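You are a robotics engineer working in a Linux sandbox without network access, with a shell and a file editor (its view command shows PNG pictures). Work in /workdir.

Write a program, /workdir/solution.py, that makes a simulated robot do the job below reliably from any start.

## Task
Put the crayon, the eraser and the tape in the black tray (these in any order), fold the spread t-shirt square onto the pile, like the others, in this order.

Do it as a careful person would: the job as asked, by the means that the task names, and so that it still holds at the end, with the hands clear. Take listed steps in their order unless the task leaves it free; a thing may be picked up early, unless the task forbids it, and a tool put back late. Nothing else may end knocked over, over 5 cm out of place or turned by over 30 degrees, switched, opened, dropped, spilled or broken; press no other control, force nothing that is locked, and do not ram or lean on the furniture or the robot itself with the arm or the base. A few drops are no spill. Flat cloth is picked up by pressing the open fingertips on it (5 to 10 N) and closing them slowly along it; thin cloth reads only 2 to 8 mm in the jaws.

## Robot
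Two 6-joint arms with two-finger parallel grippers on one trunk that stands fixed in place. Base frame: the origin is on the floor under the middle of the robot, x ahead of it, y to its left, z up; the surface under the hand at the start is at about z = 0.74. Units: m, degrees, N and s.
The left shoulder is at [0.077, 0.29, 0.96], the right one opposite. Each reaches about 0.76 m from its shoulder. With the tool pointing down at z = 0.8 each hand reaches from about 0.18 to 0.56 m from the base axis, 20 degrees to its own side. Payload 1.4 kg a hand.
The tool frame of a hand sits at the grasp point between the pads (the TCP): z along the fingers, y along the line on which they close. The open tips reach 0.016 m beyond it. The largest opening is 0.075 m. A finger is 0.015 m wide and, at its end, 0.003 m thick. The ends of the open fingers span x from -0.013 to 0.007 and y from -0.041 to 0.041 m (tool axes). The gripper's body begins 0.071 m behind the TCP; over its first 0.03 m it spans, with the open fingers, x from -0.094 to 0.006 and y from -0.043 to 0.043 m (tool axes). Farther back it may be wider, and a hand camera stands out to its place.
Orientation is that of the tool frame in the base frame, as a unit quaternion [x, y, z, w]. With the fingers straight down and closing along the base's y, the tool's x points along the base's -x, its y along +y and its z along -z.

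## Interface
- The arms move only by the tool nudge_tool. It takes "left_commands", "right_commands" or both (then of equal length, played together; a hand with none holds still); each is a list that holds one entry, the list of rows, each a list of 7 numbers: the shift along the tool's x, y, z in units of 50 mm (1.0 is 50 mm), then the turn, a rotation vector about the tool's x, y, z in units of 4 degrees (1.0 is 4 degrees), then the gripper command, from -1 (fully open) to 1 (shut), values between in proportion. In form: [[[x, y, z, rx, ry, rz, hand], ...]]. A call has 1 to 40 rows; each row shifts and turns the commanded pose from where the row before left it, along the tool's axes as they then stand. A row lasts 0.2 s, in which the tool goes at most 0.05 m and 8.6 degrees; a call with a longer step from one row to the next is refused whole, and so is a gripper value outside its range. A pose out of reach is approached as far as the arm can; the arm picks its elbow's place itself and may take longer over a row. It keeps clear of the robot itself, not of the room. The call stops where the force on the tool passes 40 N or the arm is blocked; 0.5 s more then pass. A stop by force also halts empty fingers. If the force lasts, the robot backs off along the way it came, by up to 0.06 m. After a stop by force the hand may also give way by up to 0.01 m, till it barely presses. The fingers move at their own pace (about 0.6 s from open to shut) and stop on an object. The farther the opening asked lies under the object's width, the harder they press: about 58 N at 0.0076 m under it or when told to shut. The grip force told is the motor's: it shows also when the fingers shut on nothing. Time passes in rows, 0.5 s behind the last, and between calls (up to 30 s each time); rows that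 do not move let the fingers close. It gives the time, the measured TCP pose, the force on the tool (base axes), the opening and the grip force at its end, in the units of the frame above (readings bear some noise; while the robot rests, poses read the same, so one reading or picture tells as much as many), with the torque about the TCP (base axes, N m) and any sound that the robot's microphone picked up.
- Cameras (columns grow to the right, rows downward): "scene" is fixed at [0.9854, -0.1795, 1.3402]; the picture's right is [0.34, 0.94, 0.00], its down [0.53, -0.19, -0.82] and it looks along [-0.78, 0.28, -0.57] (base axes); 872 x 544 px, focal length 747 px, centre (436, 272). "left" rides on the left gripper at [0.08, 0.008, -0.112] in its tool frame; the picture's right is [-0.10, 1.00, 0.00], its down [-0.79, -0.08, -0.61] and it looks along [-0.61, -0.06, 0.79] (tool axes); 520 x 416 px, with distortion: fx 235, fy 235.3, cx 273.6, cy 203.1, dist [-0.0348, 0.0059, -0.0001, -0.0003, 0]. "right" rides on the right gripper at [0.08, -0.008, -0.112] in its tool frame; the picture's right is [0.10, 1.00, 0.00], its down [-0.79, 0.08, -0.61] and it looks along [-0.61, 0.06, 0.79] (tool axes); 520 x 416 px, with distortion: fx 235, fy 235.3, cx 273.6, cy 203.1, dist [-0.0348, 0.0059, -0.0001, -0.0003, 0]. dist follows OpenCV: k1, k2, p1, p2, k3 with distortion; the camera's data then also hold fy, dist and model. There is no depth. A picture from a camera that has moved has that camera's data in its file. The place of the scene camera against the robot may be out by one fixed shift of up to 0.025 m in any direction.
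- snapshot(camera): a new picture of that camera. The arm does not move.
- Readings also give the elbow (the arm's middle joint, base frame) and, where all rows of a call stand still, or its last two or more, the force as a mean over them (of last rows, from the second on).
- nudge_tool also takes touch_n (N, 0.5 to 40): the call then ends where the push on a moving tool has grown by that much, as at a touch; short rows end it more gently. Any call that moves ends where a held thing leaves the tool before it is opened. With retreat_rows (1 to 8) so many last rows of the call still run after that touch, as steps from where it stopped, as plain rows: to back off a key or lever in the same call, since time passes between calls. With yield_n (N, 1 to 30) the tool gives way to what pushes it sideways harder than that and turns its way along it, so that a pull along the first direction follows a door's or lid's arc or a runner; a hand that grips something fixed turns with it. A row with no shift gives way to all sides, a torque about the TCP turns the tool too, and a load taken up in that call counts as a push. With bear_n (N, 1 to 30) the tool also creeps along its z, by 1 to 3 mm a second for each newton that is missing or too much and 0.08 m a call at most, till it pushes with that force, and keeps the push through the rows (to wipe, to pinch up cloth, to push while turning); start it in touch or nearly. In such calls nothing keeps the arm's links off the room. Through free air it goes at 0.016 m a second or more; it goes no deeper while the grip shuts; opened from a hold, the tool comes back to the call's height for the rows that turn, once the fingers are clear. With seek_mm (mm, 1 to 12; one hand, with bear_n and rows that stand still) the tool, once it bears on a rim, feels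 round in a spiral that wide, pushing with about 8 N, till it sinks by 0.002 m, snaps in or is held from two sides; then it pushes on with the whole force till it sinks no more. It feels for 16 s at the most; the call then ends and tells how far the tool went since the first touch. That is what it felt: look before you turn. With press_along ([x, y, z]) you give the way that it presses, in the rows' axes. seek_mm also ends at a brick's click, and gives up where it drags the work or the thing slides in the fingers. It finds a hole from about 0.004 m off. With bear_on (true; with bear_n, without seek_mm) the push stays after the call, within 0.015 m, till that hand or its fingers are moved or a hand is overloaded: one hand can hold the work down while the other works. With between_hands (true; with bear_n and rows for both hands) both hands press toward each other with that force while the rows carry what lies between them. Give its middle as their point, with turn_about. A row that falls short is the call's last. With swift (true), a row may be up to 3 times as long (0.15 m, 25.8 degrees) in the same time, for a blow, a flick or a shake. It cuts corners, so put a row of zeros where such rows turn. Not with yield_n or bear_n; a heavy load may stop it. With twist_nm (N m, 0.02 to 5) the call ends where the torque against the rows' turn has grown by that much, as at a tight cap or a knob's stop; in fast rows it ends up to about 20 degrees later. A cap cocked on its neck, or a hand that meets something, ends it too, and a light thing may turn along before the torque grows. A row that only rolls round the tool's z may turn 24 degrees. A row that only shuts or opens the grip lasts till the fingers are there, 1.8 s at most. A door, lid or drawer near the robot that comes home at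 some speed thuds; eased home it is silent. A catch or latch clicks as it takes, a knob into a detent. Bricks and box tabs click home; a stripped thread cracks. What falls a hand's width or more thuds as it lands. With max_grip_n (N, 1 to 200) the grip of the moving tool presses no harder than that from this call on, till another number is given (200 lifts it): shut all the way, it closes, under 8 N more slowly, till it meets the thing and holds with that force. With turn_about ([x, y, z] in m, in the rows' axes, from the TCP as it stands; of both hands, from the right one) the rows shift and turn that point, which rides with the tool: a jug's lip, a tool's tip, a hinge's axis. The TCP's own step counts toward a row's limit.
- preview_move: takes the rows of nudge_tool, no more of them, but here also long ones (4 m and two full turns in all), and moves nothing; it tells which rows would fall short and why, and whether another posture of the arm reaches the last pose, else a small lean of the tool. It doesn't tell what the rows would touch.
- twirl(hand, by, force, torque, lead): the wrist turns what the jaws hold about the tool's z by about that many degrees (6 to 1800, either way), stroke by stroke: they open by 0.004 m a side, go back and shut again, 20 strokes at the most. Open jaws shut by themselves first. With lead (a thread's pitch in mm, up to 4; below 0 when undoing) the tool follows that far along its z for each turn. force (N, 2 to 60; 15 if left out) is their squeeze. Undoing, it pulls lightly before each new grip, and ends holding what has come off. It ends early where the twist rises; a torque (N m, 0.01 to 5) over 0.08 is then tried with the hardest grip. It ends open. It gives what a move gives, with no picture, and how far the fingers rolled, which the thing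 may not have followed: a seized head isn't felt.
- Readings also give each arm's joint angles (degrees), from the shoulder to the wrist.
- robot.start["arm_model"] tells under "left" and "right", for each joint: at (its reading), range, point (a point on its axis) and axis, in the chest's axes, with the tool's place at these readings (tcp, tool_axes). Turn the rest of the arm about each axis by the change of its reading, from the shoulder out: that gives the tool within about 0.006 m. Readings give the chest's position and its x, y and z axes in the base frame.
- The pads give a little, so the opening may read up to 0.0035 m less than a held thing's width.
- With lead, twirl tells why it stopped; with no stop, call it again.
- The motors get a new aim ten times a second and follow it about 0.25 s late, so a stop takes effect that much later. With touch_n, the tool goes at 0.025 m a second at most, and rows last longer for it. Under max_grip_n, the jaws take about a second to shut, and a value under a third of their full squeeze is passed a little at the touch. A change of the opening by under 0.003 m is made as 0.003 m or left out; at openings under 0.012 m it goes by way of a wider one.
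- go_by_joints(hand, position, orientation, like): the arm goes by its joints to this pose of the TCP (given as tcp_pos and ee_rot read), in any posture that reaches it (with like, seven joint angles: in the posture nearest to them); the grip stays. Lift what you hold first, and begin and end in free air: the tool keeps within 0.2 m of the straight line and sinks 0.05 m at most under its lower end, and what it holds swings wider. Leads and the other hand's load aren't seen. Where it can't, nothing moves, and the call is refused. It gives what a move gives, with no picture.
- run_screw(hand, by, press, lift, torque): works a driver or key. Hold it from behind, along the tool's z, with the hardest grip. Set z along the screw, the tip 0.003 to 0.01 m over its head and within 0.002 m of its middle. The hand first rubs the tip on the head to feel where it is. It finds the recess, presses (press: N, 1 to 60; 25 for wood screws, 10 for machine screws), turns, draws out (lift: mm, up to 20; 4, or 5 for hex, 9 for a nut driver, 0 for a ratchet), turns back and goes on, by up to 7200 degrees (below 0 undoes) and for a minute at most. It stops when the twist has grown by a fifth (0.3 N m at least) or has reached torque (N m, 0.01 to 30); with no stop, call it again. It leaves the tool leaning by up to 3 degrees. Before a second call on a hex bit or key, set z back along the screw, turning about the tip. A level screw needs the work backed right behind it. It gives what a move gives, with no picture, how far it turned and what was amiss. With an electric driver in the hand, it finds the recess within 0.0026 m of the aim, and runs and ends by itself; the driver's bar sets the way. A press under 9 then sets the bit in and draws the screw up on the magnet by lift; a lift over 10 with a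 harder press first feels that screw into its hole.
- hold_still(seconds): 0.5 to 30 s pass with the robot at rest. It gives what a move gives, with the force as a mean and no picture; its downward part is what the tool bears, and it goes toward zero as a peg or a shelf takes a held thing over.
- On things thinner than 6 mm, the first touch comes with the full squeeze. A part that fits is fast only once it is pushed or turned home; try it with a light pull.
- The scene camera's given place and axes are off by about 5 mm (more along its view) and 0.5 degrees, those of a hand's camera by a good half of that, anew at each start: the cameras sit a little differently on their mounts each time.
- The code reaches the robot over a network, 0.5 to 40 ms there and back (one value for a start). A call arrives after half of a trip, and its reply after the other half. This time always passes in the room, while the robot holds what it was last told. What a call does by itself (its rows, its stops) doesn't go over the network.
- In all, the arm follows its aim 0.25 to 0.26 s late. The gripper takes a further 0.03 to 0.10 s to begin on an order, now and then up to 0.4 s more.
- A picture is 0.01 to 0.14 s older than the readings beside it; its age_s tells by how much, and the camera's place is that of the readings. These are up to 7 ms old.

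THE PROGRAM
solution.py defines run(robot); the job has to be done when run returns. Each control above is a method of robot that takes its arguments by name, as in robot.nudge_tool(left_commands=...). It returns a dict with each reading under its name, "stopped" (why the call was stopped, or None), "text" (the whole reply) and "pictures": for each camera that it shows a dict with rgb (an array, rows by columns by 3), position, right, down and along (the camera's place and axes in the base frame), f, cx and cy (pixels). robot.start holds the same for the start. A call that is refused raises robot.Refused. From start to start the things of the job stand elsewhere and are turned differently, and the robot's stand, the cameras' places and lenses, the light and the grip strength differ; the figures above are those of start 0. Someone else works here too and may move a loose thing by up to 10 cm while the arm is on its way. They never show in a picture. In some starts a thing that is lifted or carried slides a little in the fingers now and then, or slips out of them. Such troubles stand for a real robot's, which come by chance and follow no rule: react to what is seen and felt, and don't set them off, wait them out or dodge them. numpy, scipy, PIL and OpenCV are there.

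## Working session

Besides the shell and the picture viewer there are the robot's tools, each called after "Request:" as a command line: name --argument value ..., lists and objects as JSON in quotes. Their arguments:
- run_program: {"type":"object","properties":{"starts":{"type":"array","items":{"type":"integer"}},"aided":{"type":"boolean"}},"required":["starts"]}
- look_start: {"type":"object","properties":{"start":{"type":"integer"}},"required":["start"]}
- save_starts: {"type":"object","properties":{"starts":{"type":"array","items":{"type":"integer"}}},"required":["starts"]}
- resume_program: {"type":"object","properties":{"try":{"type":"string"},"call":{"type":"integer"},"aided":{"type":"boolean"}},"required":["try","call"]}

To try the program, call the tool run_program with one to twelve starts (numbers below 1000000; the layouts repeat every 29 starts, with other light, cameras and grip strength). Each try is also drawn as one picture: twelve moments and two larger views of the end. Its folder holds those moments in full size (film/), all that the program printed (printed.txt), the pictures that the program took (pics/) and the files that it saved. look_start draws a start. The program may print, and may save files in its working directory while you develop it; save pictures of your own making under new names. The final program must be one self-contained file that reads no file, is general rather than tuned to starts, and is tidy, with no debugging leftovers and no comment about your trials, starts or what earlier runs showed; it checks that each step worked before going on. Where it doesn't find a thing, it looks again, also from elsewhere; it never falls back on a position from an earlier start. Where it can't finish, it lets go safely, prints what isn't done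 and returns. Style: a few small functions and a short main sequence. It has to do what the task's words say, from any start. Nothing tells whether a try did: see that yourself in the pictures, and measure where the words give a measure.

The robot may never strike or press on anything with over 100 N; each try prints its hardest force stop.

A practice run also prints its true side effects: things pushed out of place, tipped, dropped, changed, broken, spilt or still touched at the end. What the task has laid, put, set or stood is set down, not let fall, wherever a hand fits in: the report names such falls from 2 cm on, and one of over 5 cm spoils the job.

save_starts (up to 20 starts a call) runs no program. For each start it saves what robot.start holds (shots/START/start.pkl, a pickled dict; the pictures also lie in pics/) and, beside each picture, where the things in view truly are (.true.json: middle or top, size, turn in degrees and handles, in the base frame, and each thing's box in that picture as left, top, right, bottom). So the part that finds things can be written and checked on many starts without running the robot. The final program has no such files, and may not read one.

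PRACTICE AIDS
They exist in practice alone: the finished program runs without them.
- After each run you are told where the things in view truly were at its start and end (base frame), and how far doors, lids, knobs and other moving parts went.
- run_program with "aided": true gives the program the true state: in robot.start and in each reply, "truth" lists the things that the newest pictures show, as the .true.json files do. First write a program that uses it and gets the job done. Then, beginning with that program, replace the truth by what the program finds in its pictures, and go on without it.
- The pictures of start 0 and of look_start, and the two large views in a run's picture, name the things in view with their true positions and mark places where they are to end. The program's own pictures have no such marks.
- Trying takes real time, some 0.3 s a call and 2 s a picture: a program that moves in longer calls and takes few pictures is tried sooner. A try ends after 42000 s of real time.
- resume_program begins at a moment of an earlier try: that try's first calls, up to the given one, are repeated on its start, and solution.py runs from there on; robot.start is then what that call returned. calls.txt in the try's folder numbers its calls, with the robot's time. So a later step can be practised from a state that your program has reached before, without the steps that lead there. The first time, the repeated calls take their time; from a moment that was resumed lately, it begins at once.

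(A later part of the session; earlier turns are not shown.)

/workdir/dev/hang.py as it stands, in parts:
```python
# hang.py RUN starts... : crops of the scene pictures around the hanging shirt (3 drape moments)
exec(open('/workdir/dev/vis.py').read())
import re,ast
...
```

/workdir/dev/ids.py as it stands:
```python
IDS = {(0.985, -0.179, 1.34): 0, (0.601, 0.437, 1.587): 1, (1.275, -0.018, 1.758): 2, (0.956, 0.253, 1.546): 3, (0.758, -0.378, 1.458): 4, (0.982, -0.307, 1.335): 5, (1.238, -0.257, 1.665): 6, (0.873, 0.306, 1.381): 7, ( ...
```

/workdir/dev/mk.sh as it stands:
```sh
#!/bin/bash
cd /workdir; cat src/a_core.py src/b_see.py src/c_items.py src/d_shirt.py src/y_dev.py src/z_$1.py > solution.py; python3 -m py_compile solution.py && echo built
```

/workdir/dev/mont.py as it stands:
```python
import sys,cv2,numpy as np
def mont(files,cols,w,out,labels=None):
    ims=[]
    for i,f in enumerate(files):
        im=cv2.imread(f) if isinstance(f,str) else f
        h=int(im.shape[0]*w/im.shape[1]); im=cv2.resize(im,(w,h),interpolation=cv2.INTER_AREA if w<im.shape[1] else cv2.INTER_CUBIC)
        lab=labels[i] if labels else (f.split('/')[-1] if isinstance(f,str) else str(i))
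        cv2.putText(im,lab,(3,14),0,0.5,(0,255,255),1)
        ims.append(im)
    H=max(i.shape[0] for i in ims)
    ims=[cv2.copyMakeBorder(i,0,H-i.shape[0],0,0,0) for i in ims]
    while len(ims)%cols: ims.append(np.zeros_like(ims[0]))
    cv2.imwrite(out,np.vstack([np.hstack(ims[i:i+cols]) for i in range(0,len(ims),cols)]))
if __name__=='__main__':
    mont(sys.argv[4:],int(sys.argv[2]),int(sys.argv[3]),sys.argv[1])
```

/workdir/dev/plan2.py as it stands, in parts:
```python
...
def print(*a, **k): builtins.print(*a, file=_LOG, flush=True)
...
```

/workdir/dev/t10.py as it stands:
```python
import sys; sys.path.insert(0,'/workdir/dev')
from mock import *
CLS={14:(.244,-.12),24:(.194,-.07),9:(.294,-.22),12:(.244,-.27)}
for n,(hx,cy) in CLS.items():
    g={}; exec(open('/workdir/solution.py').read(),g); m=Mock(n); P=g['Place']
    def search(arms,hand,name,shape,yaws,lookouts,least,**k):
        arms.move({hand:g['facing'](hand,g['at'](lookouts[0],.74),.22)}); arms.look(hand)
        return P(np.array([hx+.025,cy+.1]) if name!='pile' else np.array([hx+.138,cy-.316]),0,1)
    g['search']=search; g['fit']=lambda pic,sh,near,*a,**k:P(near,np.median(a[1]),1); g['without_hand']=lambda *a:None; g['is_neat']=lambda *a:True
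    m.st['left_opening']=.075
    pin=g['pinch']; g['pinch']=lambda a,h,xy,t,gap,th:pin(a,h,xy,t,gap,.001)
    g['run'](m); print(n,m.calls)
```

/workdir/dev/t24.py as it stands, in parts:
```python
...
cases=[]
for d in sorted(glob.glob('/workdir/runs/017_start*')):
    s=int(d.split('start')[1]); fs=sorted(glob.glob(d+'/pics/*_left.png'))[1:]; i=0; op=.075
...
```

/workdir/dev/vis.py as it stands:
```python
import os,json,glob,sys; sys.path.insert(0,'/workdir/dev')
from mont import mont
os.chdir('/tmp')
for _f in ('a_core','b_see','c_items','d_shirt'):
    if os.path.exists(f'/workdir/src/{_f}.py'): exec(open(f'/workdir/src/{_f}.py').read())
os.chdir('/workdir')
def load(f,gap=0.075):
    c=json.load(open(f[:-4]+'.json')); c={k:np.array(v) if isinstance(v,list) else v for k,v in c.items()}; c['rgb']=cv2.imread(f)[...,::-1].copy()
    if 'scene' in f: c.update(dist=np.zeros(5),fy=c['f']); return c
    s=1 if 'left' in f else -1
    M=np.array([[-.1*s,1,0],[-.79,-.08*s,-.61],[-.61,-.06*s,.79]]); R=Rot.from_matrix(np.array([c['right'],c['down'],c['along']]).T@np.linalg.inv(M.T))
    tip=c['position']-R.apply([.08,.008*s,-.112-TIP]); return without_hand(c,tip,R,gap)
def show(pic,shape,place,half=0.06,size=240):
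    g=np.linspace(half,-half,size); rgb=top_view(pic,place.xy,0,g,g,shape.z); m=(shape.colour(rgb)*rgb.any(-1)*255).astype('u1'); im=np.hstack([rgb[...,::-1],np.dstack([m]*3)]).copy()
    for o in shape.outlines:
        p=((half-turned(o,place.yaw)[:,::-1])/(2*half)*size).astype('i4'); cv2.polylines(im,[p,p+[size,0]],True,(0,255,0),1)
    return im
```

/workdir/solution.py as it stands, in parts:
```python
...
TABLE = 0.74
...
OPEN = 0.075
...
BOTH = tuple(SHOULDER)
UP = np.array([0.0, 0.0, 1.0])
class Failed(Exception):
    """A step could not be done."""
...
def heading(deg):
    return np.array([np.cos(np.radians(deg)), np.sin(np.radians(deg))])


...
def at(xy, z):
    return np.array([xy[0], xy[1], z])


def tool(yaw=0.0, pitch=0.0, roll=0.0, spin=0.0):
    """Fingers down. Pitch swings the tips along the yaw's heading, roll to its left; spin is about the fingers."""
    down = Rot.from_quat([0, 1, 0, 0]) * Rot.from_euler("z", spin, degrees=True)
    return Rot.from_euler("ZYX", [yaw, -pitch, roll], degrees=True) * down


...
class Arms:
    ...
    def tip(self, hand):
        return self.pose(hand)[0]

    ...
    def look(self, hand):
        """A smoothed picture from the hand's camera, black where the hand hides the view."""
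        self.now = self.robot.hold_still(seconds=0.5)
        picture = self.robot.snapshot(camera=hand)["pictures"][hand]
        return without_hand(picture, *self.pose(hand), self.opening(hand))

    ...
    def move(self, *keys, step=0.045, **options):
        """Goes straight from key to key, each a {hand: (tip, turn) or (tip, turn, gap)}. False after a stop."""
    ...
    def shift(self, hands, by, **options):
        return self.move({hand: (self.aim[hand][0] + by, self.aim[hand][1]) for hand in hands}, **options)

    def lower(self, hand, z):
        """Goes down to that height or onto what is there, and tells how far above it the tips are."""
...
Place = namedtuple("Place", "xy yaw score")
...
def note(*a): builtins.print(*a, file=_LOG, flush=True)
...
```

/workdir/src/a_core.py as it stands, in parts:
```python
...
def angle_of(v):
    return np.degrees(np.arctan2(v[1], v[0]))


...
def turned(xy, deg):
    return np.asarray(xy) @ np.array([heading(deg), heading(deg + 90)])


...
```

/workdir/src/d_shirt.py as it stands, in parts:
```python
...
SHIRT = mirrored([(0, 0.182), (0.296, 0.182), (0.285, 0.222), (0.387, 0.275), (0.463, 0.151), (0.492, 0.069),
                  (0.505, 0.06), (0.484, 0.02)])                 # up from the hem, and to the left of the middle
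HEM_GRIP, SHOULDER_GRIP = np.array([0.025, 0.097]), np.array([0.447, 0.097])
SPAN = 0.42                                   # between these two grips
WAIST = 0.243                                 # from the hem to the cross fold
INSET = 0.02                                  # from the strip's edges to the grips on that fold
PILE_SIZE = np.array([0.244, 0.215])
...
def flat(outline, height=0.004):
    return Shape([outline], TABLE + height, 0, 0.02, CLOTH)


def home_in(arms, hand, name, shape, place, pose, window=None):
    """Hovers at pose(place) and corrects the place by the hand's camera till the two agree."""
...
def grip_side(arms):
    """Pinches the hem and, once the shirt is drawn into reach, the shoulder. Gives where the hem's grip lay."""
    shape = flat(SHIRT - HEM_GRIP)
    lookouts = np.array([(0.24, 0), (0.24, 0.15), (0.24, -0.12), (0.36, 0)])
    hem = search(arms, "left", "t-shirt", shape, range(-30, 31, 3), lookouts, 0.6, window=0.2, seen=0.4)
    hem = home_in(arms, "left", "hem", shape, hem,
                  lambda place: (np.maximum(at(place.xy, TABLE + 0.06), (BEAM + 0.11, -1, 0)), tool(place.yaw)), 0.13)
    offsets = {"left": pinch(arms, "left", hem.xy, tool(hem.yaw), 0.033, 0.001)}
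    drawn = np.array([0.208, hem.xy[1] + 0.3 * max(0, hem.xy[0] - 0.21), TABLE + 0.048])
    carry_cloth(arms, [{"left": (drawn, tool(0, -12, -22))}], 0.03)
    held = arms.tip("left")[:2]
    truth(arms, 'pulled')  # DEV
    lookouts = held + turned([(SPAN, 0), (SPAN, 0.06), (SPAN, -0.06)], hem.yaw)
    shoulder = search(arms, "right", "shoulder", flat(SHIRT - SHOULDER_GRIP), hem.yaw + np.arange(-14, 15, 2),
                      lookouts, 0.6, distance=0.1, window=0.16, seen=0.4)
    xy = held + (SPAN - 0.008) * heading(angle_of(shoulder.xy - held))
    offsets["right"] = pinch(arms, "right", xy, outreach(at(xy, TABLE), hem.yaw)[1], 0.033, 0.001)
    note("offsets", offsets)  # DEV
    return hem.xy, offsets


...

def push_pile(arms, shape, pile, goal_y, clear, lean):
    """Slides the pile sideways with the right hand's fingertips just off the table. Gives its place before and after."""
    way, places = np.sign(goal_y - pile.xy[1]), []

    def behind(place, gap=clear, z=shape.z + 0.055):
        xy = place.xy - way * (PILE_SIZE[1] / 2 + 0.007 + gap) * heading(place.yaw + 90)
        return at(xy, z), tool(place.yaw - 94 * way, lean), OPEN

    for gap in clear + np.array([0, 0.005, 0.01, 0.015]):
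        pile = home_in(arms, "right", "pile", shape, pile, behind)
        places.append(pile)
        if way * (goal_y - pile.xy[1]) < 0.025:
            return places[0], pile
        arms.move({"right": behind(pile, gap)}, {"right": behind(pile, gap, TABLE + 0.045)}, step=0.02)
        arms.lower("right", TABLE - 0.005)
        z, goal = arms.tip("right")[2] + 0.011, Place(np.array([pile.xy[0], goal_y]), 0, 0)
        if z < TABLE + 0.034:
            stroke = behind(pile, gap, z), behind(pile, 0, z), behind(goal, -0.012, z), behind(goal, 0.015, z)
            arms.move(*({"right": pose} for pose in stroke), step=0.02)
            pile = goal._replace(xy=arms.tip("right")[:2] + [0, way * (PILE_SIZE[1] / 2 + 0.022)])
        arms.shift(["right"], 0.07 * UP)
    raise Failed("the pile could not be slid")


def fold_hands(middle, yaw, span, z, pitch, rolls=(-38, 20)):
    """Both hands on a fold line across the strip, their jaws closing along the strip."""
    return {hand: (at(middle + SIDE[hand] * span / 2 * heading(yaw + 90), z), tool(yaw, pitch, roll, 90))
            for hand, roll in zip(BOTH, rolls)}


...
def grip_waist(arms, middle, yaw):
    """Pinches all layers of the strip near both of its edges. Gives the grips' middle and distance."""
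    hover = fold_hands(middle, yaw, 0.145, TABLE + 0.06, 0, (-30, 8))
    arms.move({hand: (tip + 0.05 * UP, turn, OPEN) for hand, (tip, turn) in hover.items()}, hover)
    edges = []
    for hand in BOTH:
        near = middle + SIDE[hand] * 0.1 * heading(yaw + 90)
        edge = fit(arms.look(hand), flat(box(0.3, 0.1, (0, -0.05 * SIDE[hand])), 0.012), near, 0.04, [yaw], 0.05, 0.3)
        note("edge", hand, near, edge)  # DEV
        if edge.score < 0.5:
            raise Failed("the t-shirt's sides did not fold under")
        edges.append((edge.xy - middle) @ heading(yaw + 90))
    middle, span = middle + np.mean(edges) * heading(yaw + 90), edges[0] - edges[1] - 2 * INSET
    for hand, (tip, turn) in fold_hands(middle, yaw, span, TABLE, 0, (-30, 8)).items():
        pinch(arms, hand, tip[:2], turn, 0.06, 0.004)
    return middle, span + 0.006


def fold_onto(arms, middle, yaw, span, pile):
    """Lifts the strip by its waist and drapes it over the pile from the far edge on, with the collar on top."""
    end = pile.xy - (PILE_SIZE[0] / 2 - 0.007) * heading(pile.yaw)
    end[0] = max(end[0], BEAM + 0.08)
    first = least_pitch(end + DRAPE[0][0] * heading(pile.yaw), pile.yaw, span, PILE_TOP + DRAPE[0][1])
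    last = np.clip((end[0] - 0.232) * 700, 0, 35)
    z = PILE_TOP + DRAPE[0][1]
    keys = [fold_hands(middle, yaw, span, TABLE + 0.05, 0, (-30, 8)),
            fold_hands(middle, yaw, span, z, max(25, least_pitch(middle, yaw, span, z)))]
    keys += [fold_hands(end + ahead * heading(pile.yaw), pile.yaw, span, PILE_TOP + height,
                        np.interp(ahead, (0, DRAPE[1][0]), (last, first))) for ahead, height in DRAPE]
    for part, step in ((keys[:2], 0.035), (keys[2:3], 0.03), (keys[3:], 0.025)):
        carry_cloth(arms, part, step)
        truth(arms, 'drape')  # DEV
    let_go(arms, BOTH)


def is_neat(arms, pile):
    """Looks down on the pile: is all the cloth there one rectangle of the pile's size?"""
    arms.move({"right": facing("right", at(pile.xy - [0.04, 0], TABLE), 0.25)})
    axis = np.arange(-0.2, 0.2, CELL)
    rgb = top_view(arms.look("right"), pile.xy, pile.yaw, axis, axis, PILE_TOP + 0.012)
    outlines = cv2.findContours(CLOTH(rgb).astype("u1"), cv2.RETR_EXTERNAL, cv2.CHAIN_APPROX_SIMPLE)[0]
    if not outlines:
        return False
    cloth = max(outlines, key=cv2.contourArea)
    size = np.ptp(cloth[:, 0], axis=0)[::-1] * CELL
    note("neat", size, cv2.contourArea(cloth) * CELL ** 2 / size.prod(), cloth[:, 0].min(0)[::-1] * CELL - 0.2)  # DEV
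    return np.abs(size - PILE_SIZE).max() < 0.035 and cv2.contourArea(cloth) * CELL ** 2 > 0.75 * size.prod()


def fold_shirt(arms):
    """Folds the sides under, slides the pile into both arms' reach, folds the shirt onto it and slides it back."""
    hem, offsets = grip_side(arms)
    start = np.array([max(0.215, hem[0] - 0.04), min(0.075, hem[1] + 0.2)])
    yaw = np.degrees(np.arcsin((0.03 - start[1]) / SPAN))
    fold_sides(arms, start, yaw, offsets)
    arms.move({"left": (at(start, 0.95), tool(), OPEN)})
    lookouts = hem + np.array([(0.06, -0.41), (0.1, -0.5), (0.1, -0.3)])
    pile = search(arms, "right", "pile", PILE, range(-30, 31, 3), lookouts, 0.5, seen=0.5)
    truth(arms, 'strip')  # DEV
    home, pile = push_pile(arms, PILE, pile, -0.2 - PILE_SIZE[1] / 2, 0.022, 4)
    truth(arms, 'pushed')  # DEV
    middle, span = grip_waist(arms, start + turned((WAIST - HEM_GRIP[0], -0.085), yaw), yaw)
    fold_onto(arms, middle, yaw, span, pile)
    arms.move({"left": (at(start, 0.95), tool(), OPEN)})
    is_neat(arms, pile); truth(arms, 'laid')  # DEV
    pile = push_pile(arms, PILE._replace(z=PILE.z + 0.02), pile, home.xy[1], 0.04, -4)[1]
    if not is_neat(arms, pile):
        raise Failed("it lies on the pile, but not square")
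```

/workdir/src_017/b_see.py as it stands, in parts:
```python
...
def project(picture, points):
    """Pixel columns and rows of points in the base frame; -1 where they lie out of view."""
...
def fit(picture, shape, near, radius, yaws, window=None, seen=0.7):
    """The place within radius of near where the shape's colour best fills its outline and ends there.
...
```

View /workdir/dev/m1.png

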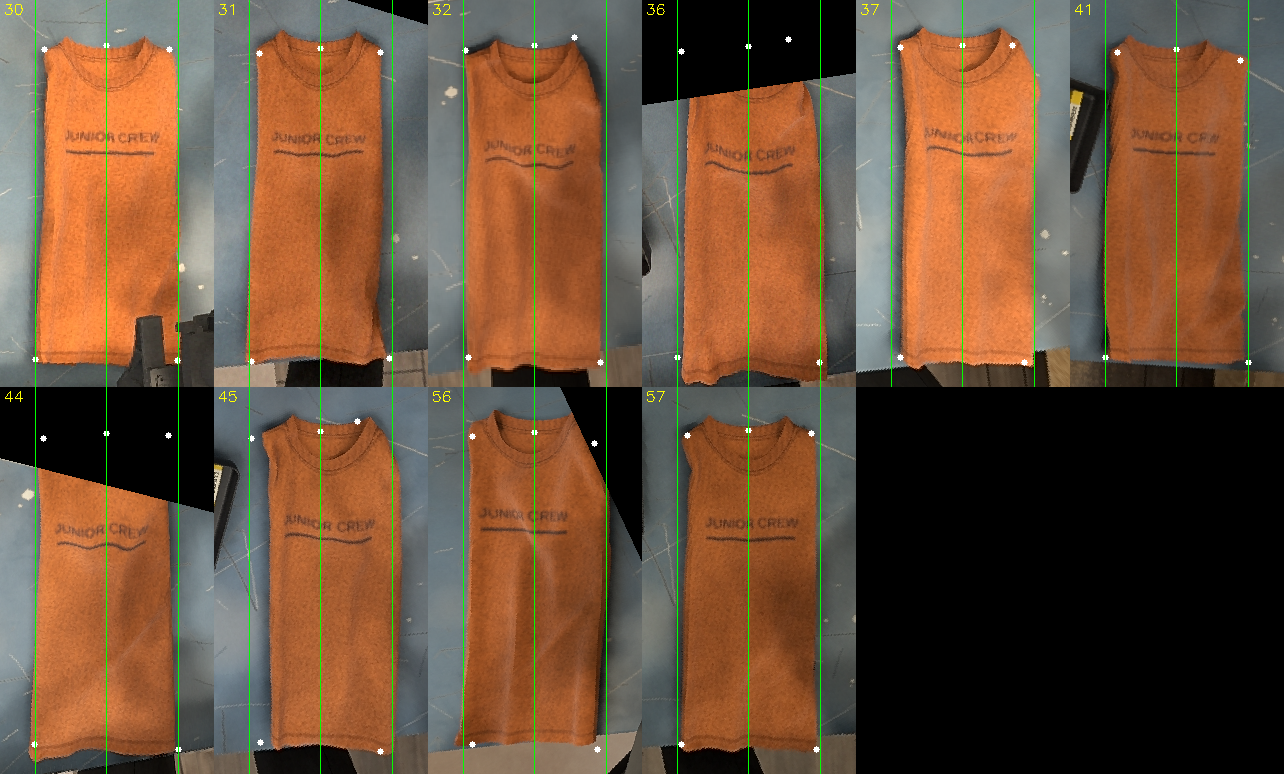

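```bash
cd /workdir; cat dev/t25.py; python3 dev/t25.py 018; for s in 30 31 41 44 57 32 36 37 45 56; do echo -n "$s "; grep -A6 '^offsets' runs/018_start$s/log.txt | python3 -c "
import sys,re,numpy as np
L=sys.stdin.read().split('\n'); T=[np.array(re.search(r'tip=\[(.*?)\]',l)[1].split(),float) for l in L[1:7] if 'tip=' in l]
print(L[0][8:],[ '%.0f dz%.0f'%(np.linalg.norm((b-a)[:2])*1000,(b-a)[2]*1000) for a,b in zip(T[::2],T[1::2])])"; done
```

```text
import sys; sys.path.insert(0,'/workdir/dev')
from vis import *
import re,ast
ims=[];lab=[]
for d in sorted(glob.glob(f'runs/{sys.argv[1]}_start*'),key=lambda d:int(d.split('start')[1])):
    L=open(d+'/log.txt').read(); m=re.search(r"TRUTH pulled shirt (.*)",L); s=re.search(r"TRUTH strip shirt (.*)",L)
    if not m or not s: continue
    t=ast.literal_eval(m[1]); oc=np.array(t['own_corners'])[:,:2]; yaw=angle_of(oc[3]-oc[2])-90
    true=np.array(t['neck'][:2])+turned((.447-.484,.084),yaw)
    e=re.findall(r"search shoulder .*array\(\[(.*?)\]\), yaw=(.*?),",L)[-1]; est=np.array([float(x) for x in e[0].split(',')])
    after=L[L.rindex('search shoulder'):]; tips=re.findall(r" r n=\d+ tip=\[(.*?)\] err=\[(.*?)\].*op=([\d.]+)",after)
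    tip=np.array([float(x) for x in tips[1][0].split()]); end=np.array([float(x) for x in tips[4][0].split()])
    n=np.array(ast.literal_eval(s[1])['neck'][:2])
    print(d.split('start')[1],'yaw %.0f est %s'%(yaw,e[1]),'true',true.round(3),'est-true',((est-true)*1000).round(),'tip-true',((tip[:2]-true)*1000).round(),'op',tips[1][2],'| neck-endtip',((n-end[:2])*1000).round())
    f=[f for f in sorted(glob.glob(d+'/pics/*right.png'))][1]; p=load(f); sh=flat(SHIRT-SHOULDER_GRIP)
    ims.append(cv2.resize(cv2.imread(f),(300,240))); lab.append(d.split('start')[1]); ims.append(show(p,sh,Place(est,float(e[1]),0),0.2,300)[:240,:300]); lab.append('')
mont(ims,4,300,'dev/m1.png',lab)
30 yaw 0 est 6.0 true [ 0.621 -0.077] est-true [-3. 12.] tip-true [ 7. 12.] op 0.0028 | neck-endtip [ 26. -85.]
31 yaw 1 est -3.0 true [ 0.628 -0.059] est-true [-3. 14.] tip-true [ 0. 17.] op 0.0031 | neck-endtip [ 29. -84.]
32 yaw -0 est -5.0 true [0.626 0.039] est-true [34. 27.] tip-true [ 4. 30.] op 0.0025 | neck-endtip [  23. -103.]
36 yaw -1 est -1.0 true [ 0.623 -0.129] est-true [ 9. 20.] tip-true [ 4. 23.] op 0.0029 | neck-endtip [ 18. -99.]
37 yaw 1 est 2.0 true [ 0.629 -0.045] est-true [-5.  8.] tip-true [-0.  9.] op 0.0026 | neck-endtip [ 37. -79.]
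41 yaw 1 est 2.0 true [ 0.634 -0.161] est-true [-5. 16.] tip-true [-11.  15.] op 0.0328 | neck-endtip [ 58. 104.]
44 yaw -1 est -4.0 true [0.625 0.021] est-true [31. 27.] tip-true [12. 31.] op 0.0025 | neck-endtip [ 17. -98.]
45 yaw -1 est -1.0 true [ 0.632 -0.115] est-true [-12.   9.] tip-true [-8. 11.] op 0.0028 | neck-endtip [ 32. -89.]
56 yaw 1 est -1.0 true [0.629 0.006] est-true [-7.  6.] tip-true [ 3. 10.] op 0.0026 | neck-endtip [ 34. -78.]
57 yaw 1 est 4.0 true [ 0.627 -0.11 ] est-true [-23.   6.] tip-true [1. 6.] op 0.0027 | neck-endtip [ 27. -76.]
30 {'left': 0.0039000239922025726, 'right': 0.0028748413589400057} ['412 dz0', '419 dz19', '420 dz-3']
31 {'left': 2.9993251517979047e-06, 'right': 0.002307959709224483} ['405 dz2', '419 dz19', '423 dz-1']
41 {'left': 0.006329291101327406, 'right': 0.00011405810065256983} ['407 dz-15', '418 dz13', '416 dz-9']
44 {'left': 0.002604317664143707, 'right': 0.0157346012439199} ['404 dz14', '420 dz39', '418 dz15']
57 {'left': 0.0018009839596576649, 'right': -0.006136642698036265} ['410 dz-12', '420 dz3', '418 dz-6']
32 {'left': 0.0018047985604319194, 'right': 0.015051862363390733} ['405 dz18', '420 dz35', '419 dz15']
36 {'left': 0.004803120062401245, 'right': 0.006439815840293628} ['409 dz10', '421 dz16', '420 dz-1']
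37 {'left': 0.00190280598249859, 'right': 0.001230491058314298} ['407 dz0', '419 dz14', '419 dz19']
45 {'left': 0.005903933089513758, 'right': 0.00024060638030043435} ['407 dz-5', '419 dz10', '421 dz-10']
56 {'left': 0.0009046282141208506, 'right': 0.00039515111650467727} ['408 dz-5', '418 dz14', '415 dz21']
```

```bash
cd /workdir; cat > /tmp/p.py <<'E'
exec(open('/workdir/dev/vis.py').read())
out=[]
for n in range(40):
    f=glob.glob(f'shots/{n}/pics/*scene.png')[0]; pic=load(f); P=np.array([(.5,-.2,1.05),(.5,-.42,1.05),(.55,-.45,.78),(.25,-.45,.78),(.55,-.18,.78),(.68,0,.74)])
    u,v=project(pic,P); H,W=pic['rgb'].shape[:2]; ok=(u>0)&(u<W)&(v>0)&(v<H)
    if ok[2:].all(): out.append((n,int(ok.sum()),pic['position'].round(2).tolist()))
print(out)
E
python3 /tmp/p.py
cat > dev/t26.py <<'E'
exec(open('/workdir/dev/vis.py').read())
import re,ast
R=[]
for d in sorted(glob.glob('runs/017_start*')+glob.glob('runs/018_start*')):
    L=open(d+'/log.txt').read(); m=re.search(r"TRUTH pulled shirt (.*)",L); e=re.findall(r"search shoulder .*array\(\[(.*?)\]\), yaw=(.*?),",L)
    if not m or len(e)!=1: continue
    t=ast.literal_eval(m[1]); oc=np.array(t['own_corners'])[:,:2]; yaw=angle_of(oc[3]-oc[2])-90; neck=np.array(t['neck'][:2])
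    est=np.array([float(x) for x in e[0][0].split(',')]); p=load(sorted(glob.glob(d+'/pics/*right.png'))[1]); row=[]
    for origin,win,hs in (((.447,.097),.16,[.004]),((.447,.097),.16,[-.02,-.01,0,.01,.02]),((.484,0),.12,[.004]),((.484,0),.1,[.004]),((.484,0),.12,[-.02,-.01,0,.01,.02]),((.484,.04),.12,[.004])):
        true=neck+turned(np.subtract(origin,(.484,0)),yaw)
        f=max((fit(p,flat(SHIRT-origin,h),true+[.01,.01],.06,np.arange(-10,11,2),win,.4) for h in hs),key=lambda q:q.score)
        row.append((f.xy-true)[1]*1000)
    R.append(row); print(d[5:],np.round(row),p['position'].round(2),(neck-p['position'][:2]).round(2))
print(np.mean(R,0).round(1),np.std(R,0).round(1))
E
python3 dev/t26.py
```

```text
[(1, 5, [0.6, 0.44, 1.59]), (2, 6, [1.27, -0.02, 1.76]), (3, 6, [0.96, 0.25, 1.55]), (6, 6, [1.24, -0.26, 1.67]), (7, 6, [0.87, 0.31, 1.38]), (9, 6, [1.3, 0.37, 1.55]), (10, 5, [1.01, 0.16, 1.34]), (13, 6, [0.69, 0.44, 1.55]), (14, 5, [0.98, 0.1, 1.51]), (23, 6, [1.33, 0.11, 1.53]), (25, 6, [1.21, -0.04, 1.76]), (26, 6, [0.97, 0.34, 1.39]), (28, 6, [0.93, -0.01, 1.54]), (30, 5, [0.37, 0.56, 1.58]), (31, 6, [1.14, -0.23, 1.83]), (32, 6, [1.35, -0.05, 1.62]), (33, 6, [0.86, 0.2, 1.54]), (34, 6, [0.96, 0.21, 1.5]), (37, 6, [0.98, 0.51, 1.31]), (38, 6, [1.01, 0.12, 1.42])]
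017_start14 [-4. -2.  2.  4. -2.  0.] [ 0.46 -0.04  0.9 ] [ 0.21 -0.05]
017_start19 [ 8.  4. 12.  6. -2.  4.] [ 0.45 -0.02  0.88] [ 0.22 -0.08]
017_start20 [ -8. -10.  -8.  -8. -10. -10.] [ 0.45 -0.04  0.9 ] [ 0.22 -0.08]
017_start22 [-4. -4. -4. -4. -8. -6.] [ 0.48 -0.2   0.92] [ 0.21 -0.05]
017_start26 [ 4.  4.  4.  4. -2.  4.] [ 0.45 -0.01  0.88] [ 0.22 -0.06]
017_start28 [ -8. -14.   8.   4. -12.  -4.] [ 0.47 -0.13  0.91] [ 0.2  -0.08]
017_start3 [10. 12. 10. 10.  6.  8.] [0.45 0.01 0.87] [ 0.23 -0.06]
017_start7 [4. 6. 8. 8. 6. 8.] [ 0.48 -0.18  0.92] [ 0.18 -0.04]
017_start9 [-4. -4. -2. -2. -6. -2.] [ 0.48 -0.1   0.91] [ 0.21 -0.08]
018_start30 [-2. -2.  2.  2.  0.  4.] [ 0.46 -0.09  0.91] [ 0.2  -0.07]
018_start31 [ 0.  0.  0.  2. -4. -2.] [ 0.46 -0.07  0.9 ] [ 0.21 -0.07]
018_start32 [14. 14. 10. 10.  8. 12.] [0.43 0.02 0.87] [ 0.23 -0.07]
018_start36 [ 6.  6.  8. 10.  4.  8.] [ 0.47 -0.17  0.92] [ 0.18 -0.04]
018_start37 [-6. -2. -4. -4. -8. -4.] [ 0.44 -0.01  0.89] [ 0.23 -0.11]
018_start41 [ 0.  2.  2.  4. -4.  0.] [ 0.48 -0.17  0.92] [ 0.19 -0.08]
018_start44 [14. 16. 14. 12. 16. 12.] [0.44 0.   0.87] [ 0.22 -0.07]
018_start45 [-6. -6.  0.  2. -6. -2.] [ 0.47 -0.12  0.91] [ 0.2  -0.08]
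018_start51 [-6. -4. -4. -4. -8. -4.] [ 0.48 -0.19  0.92] [ 0.2  -0.05]
018_start56 [ -6.  -8.   0.   0. -10.  -6.] [0.43 0.01 0.87] [ 0.23 -0.09]
018_start57 [ -8. -12.  -4.  -6. -12.  -6.] [ 0.47 -0.12  0.91] [ 0.2  -0.07]
[-0.1 -0.2  2.7  2.5 -2.7  0.7] [7.1 8.1 6.1 5.7 7.3 6.3]
```

```bash
cd /workdir; rm -rf src_018; cp -r src src_018; python3 - <<'E'
import re
s=open('src/d_shirt.py').read()
def rep(a,b):
    global s
    assert s.count(a)==1,(s.count(a),a); s=s.replace(a,b)
rep("""HEM_GRIP, SHOULDER_GRIP = np.array([0.025, 0.097]), np.array([0.447, 0.097])
SPAN = 0.42                                   # between these two grips
""","""NECK = SHIRT[7] * [1, 0]
HEM_GRIP = np.array([0.025, 0.097])           # on the left fold line
SPAN = 0.427                                  # from there to the grip at the shoulder
""")
rep("INSET = 0.02  ","ROLLS, PINCH_ROLLS = (-38, 20), (-30, 8)\nINSET = 0.02  ")
rep("hem.xy[1] + 0.3 * max(0, hem.xy[0] - 0.21), TABLE","max(-0.125, hem.xy[1] + 0.3 * max(0, hem.xy[0] - 0.21)), TABLE")
rep("""    lookouts = held + turned([(SPAN, 0), (SPAN, 0.06), (SPAN, -0.06)], hem.yaw)
    shoulder = search(arms, "right", "shoulder", flat(SHIRT - SHOULDER_GRIP), hem.yaw + np.arange(-14, 15, 2),
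                      lookouts, 0.6, distance=0.1, window=0.16, seen=0.4)
    xy = held + (SPAN - 0.008) * heading(angle_of(shoulder.xy - held))
""","""    lookouts = held + turned(NECK - HEM_GRIP + [(0, 0), (0, -0.06), (0, 0.06)], hem.yaw)
    neck = search(arms, "right", "collar", flat(SHIRT - NECK), hem.yaw + np.arange(-16, 17, 2), lookouts, 0.6,
                  distance=0.06, window=0.12, seen=0.4)
    xy = held + (SPAN - 0.008) * heading(angle_of(neck.xy + HEM_GRIP[1] * heading(neck.yaw + 90) - held))
""")
a=s.index("def push_pile"); b=s.index("def fold_hands")
s=s[:a]+'''def push_pile(arms, shape, pile, goal, clear, lean):
    """Slides the pile sideways with the right hand's fingertips just off the table. Gives its place before and after."""
    way, places = np.sign(goal[1] - pile.xy[1]), []

    def behind(place, gap=clear, z=shape.z + 0.055):
        yaw = np.clip(place.yaw, -4, 4)
        xy = place.xy - way * (PILE_SIZE[1] / 2 + 0.007 + gap) * heading(yaw + 90)
        return at(xy, z), tool(yaw - 92 * way, lean), OPEN

    for gap in clear + np.array([0, 0.005, 0.01, 0.015]):
        felt, pile = pile, home_in(arms, "right", "pile", shape, pile, behind)
        places.append(pile)
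        if way * (goal[1] - pile.xy[1]) < 0.025:
            if abs(felt.xy[1] - pile.xy[1]) < 0.025 and not felt.score:
                pile.xy[1] = felt.xy[1]
            return places[0], pile
        arms.move({"right": behind(pile, gap)}, {"right": behind(pile, gap, TABLE + 0.045)}, step=0.02)
        arms.lower("right", TABLE - 0.005)
        z, end = arms.tip("right")[2] + 0.011, Place(goal - [0.006, 0], 0, 0)
        if z < TABLE + 0.034:
            stroke = behind(pile, gap, z), behind(pile, 0, z), behind(end, -0.012, z), behind(end, 0.015, z)
            arms.move(*({"right": pose} for pose in stroke), step=0.02)
            pile = end._replace(xy=arms.tip("right")[:2] + [0.006, way * (PILE_SIZE[1] / 2 + 0.022)])
        arms.shift(["right"], 0.07 * UP)
    raise Failed("the pile could not be slid")


'''+s[b:]
rep("def fold_hands(middle, yaw, span, z, pitch, rolls=(-38, 20)):","def fold_hands(middle, yaw, span, z, pitch, rolls=None):")
rep("zip(BOTH, rolls)}","zip(BOTH, rolls or ROLLS)}")
rep("TABLE + 0.06, 0, (-30, 8))","TABLE + 0.06, 0, PINCH_ROLLS)")
rep("span, TABLE, 0, (-30, 8))","span, TABLE, 0, PINCH_ROLLS)")
rep("TABLE + 0.05, 0, (-30, 8))","TABLE + 0.05, 0, PINCH_ROLLS)")
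rep("edges[0] - edges[1] - 2 * INSET","(edges[0] - edges[1]) / 2 + HEM_GRIP[1] - 2 * INSET")
rep("""at(pile.xy - [0.04, 0], TABLE), 0.25)})""","""at(pile.xy, TABLE), 0.35)})""")
rep("pile, -0.2 - PILE_SIZE[1] / 2, 0.022, 4)","pile, np.array([pile.xy[0], -0.2 - PILE_SIZE[1] / 2]), 0.022, 4)")
rep("pile, home.xy[1], 0.04, -4)","pile, home.xy, 0.04, -4)")
rep("""    fold_onto(arms, middle, yaw, span, pile)
""","""    arms.look("left"), arms.look("right")  # DEV
    fold_onto(arms, middle, yaw, span, pile._replace(yaw=np.clip(pile.yaw, -4, 4) / 2))
""")
open('src/d_shirt.py','w').write(s)
E
cat > dev/var.py <<'E'
VAR = {2: (.012, 0), 3: (.012, 1), 6: (.012, 0), 7: (.012, 1), 9: (.03, 0), 23: (.03, 1), 25: (.03, 0), 26: (.03, 1), 28: (.042, 0), 22: (.042, 1), 32: (.042, 0), 33: (.042, 1)}
_run = run
def run(robot):
    global INSET, ROLLS, PINCH_ROLLS
    p = robot.start['pictures']['scene']['position']; n = min(IDS, key=lambda k: np.linalg.norm(np.subtract(k, p))); n = IDS[n]
    INSET, style = VAR.get(n, (.02, 0))
    if INSET > .04: PINCH_ROLLS = (-36, 16)
    if style: ROLLS = (-50, 32)
    note('VARIANT', n, INSET, style)
    _run(robot)
E
dev/mk.sh shirt; cat dev/ids.py dev/var.py >> solution.py; sed -i 's/return P(np.array(\[hx+.025,cy+.1\]) if name!=.pile. else/return P(np.array([.667,cy]),0,1) if name=="collar" else P(np.array([hx+.025,cy+.1]) if name!="pile" else/; s/^CLS=.*/CLS={33:(.244,-.12),26:(.194,-.07),9:(.294,-.22),22:(.244,-.27),7:(.194,-.22)}/' dev/t10.py; python3 dev/t10.py; tail -3 log.txt | cut -c1-200; python3 -c "
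exec(open('/workdir/dev/ids.py').read()); print(sorted(IDS.values()))"
```

```text
built
33 40
26 41
9 40
22 40
7 41
 t=94.5 l n=17 tip=[0.33 0.25 0.97] err=[-0.  0.  0.] F=[0.3, 1.3, -0.5] op=0.075 gf=0.0 w=0 
 t=94.5 r n=17 tip=[ 0.33 -0.45  0.97] err=[-0. -0. -0.] F=[-0.1, -0.5, 0.7] op=0.075 gf=0.0 w=0 
   TRUTH end shirt {'corners': [[0.651, -0.261, 0.751], [0.671, -0.064, 0.748], [0.222, 0.023, 0.748], [0.182, -0.2, 0.745]], 'neck': [0.678, -0.22, 0.742], 'top_z': 0.747, 'own_corners': [[0.194, -0.
[0, 1, 2, 3, 4, 5, 6, 7, 8, 9, 10, 11, 12, 13, 14, 15, 16, 17, 18, 19, 20, 21, 22, 23, 24, 25, 26, 27, 28, 29, 30, 31, 32, 33, 34, 35, 36, 37, 38, 39]
```

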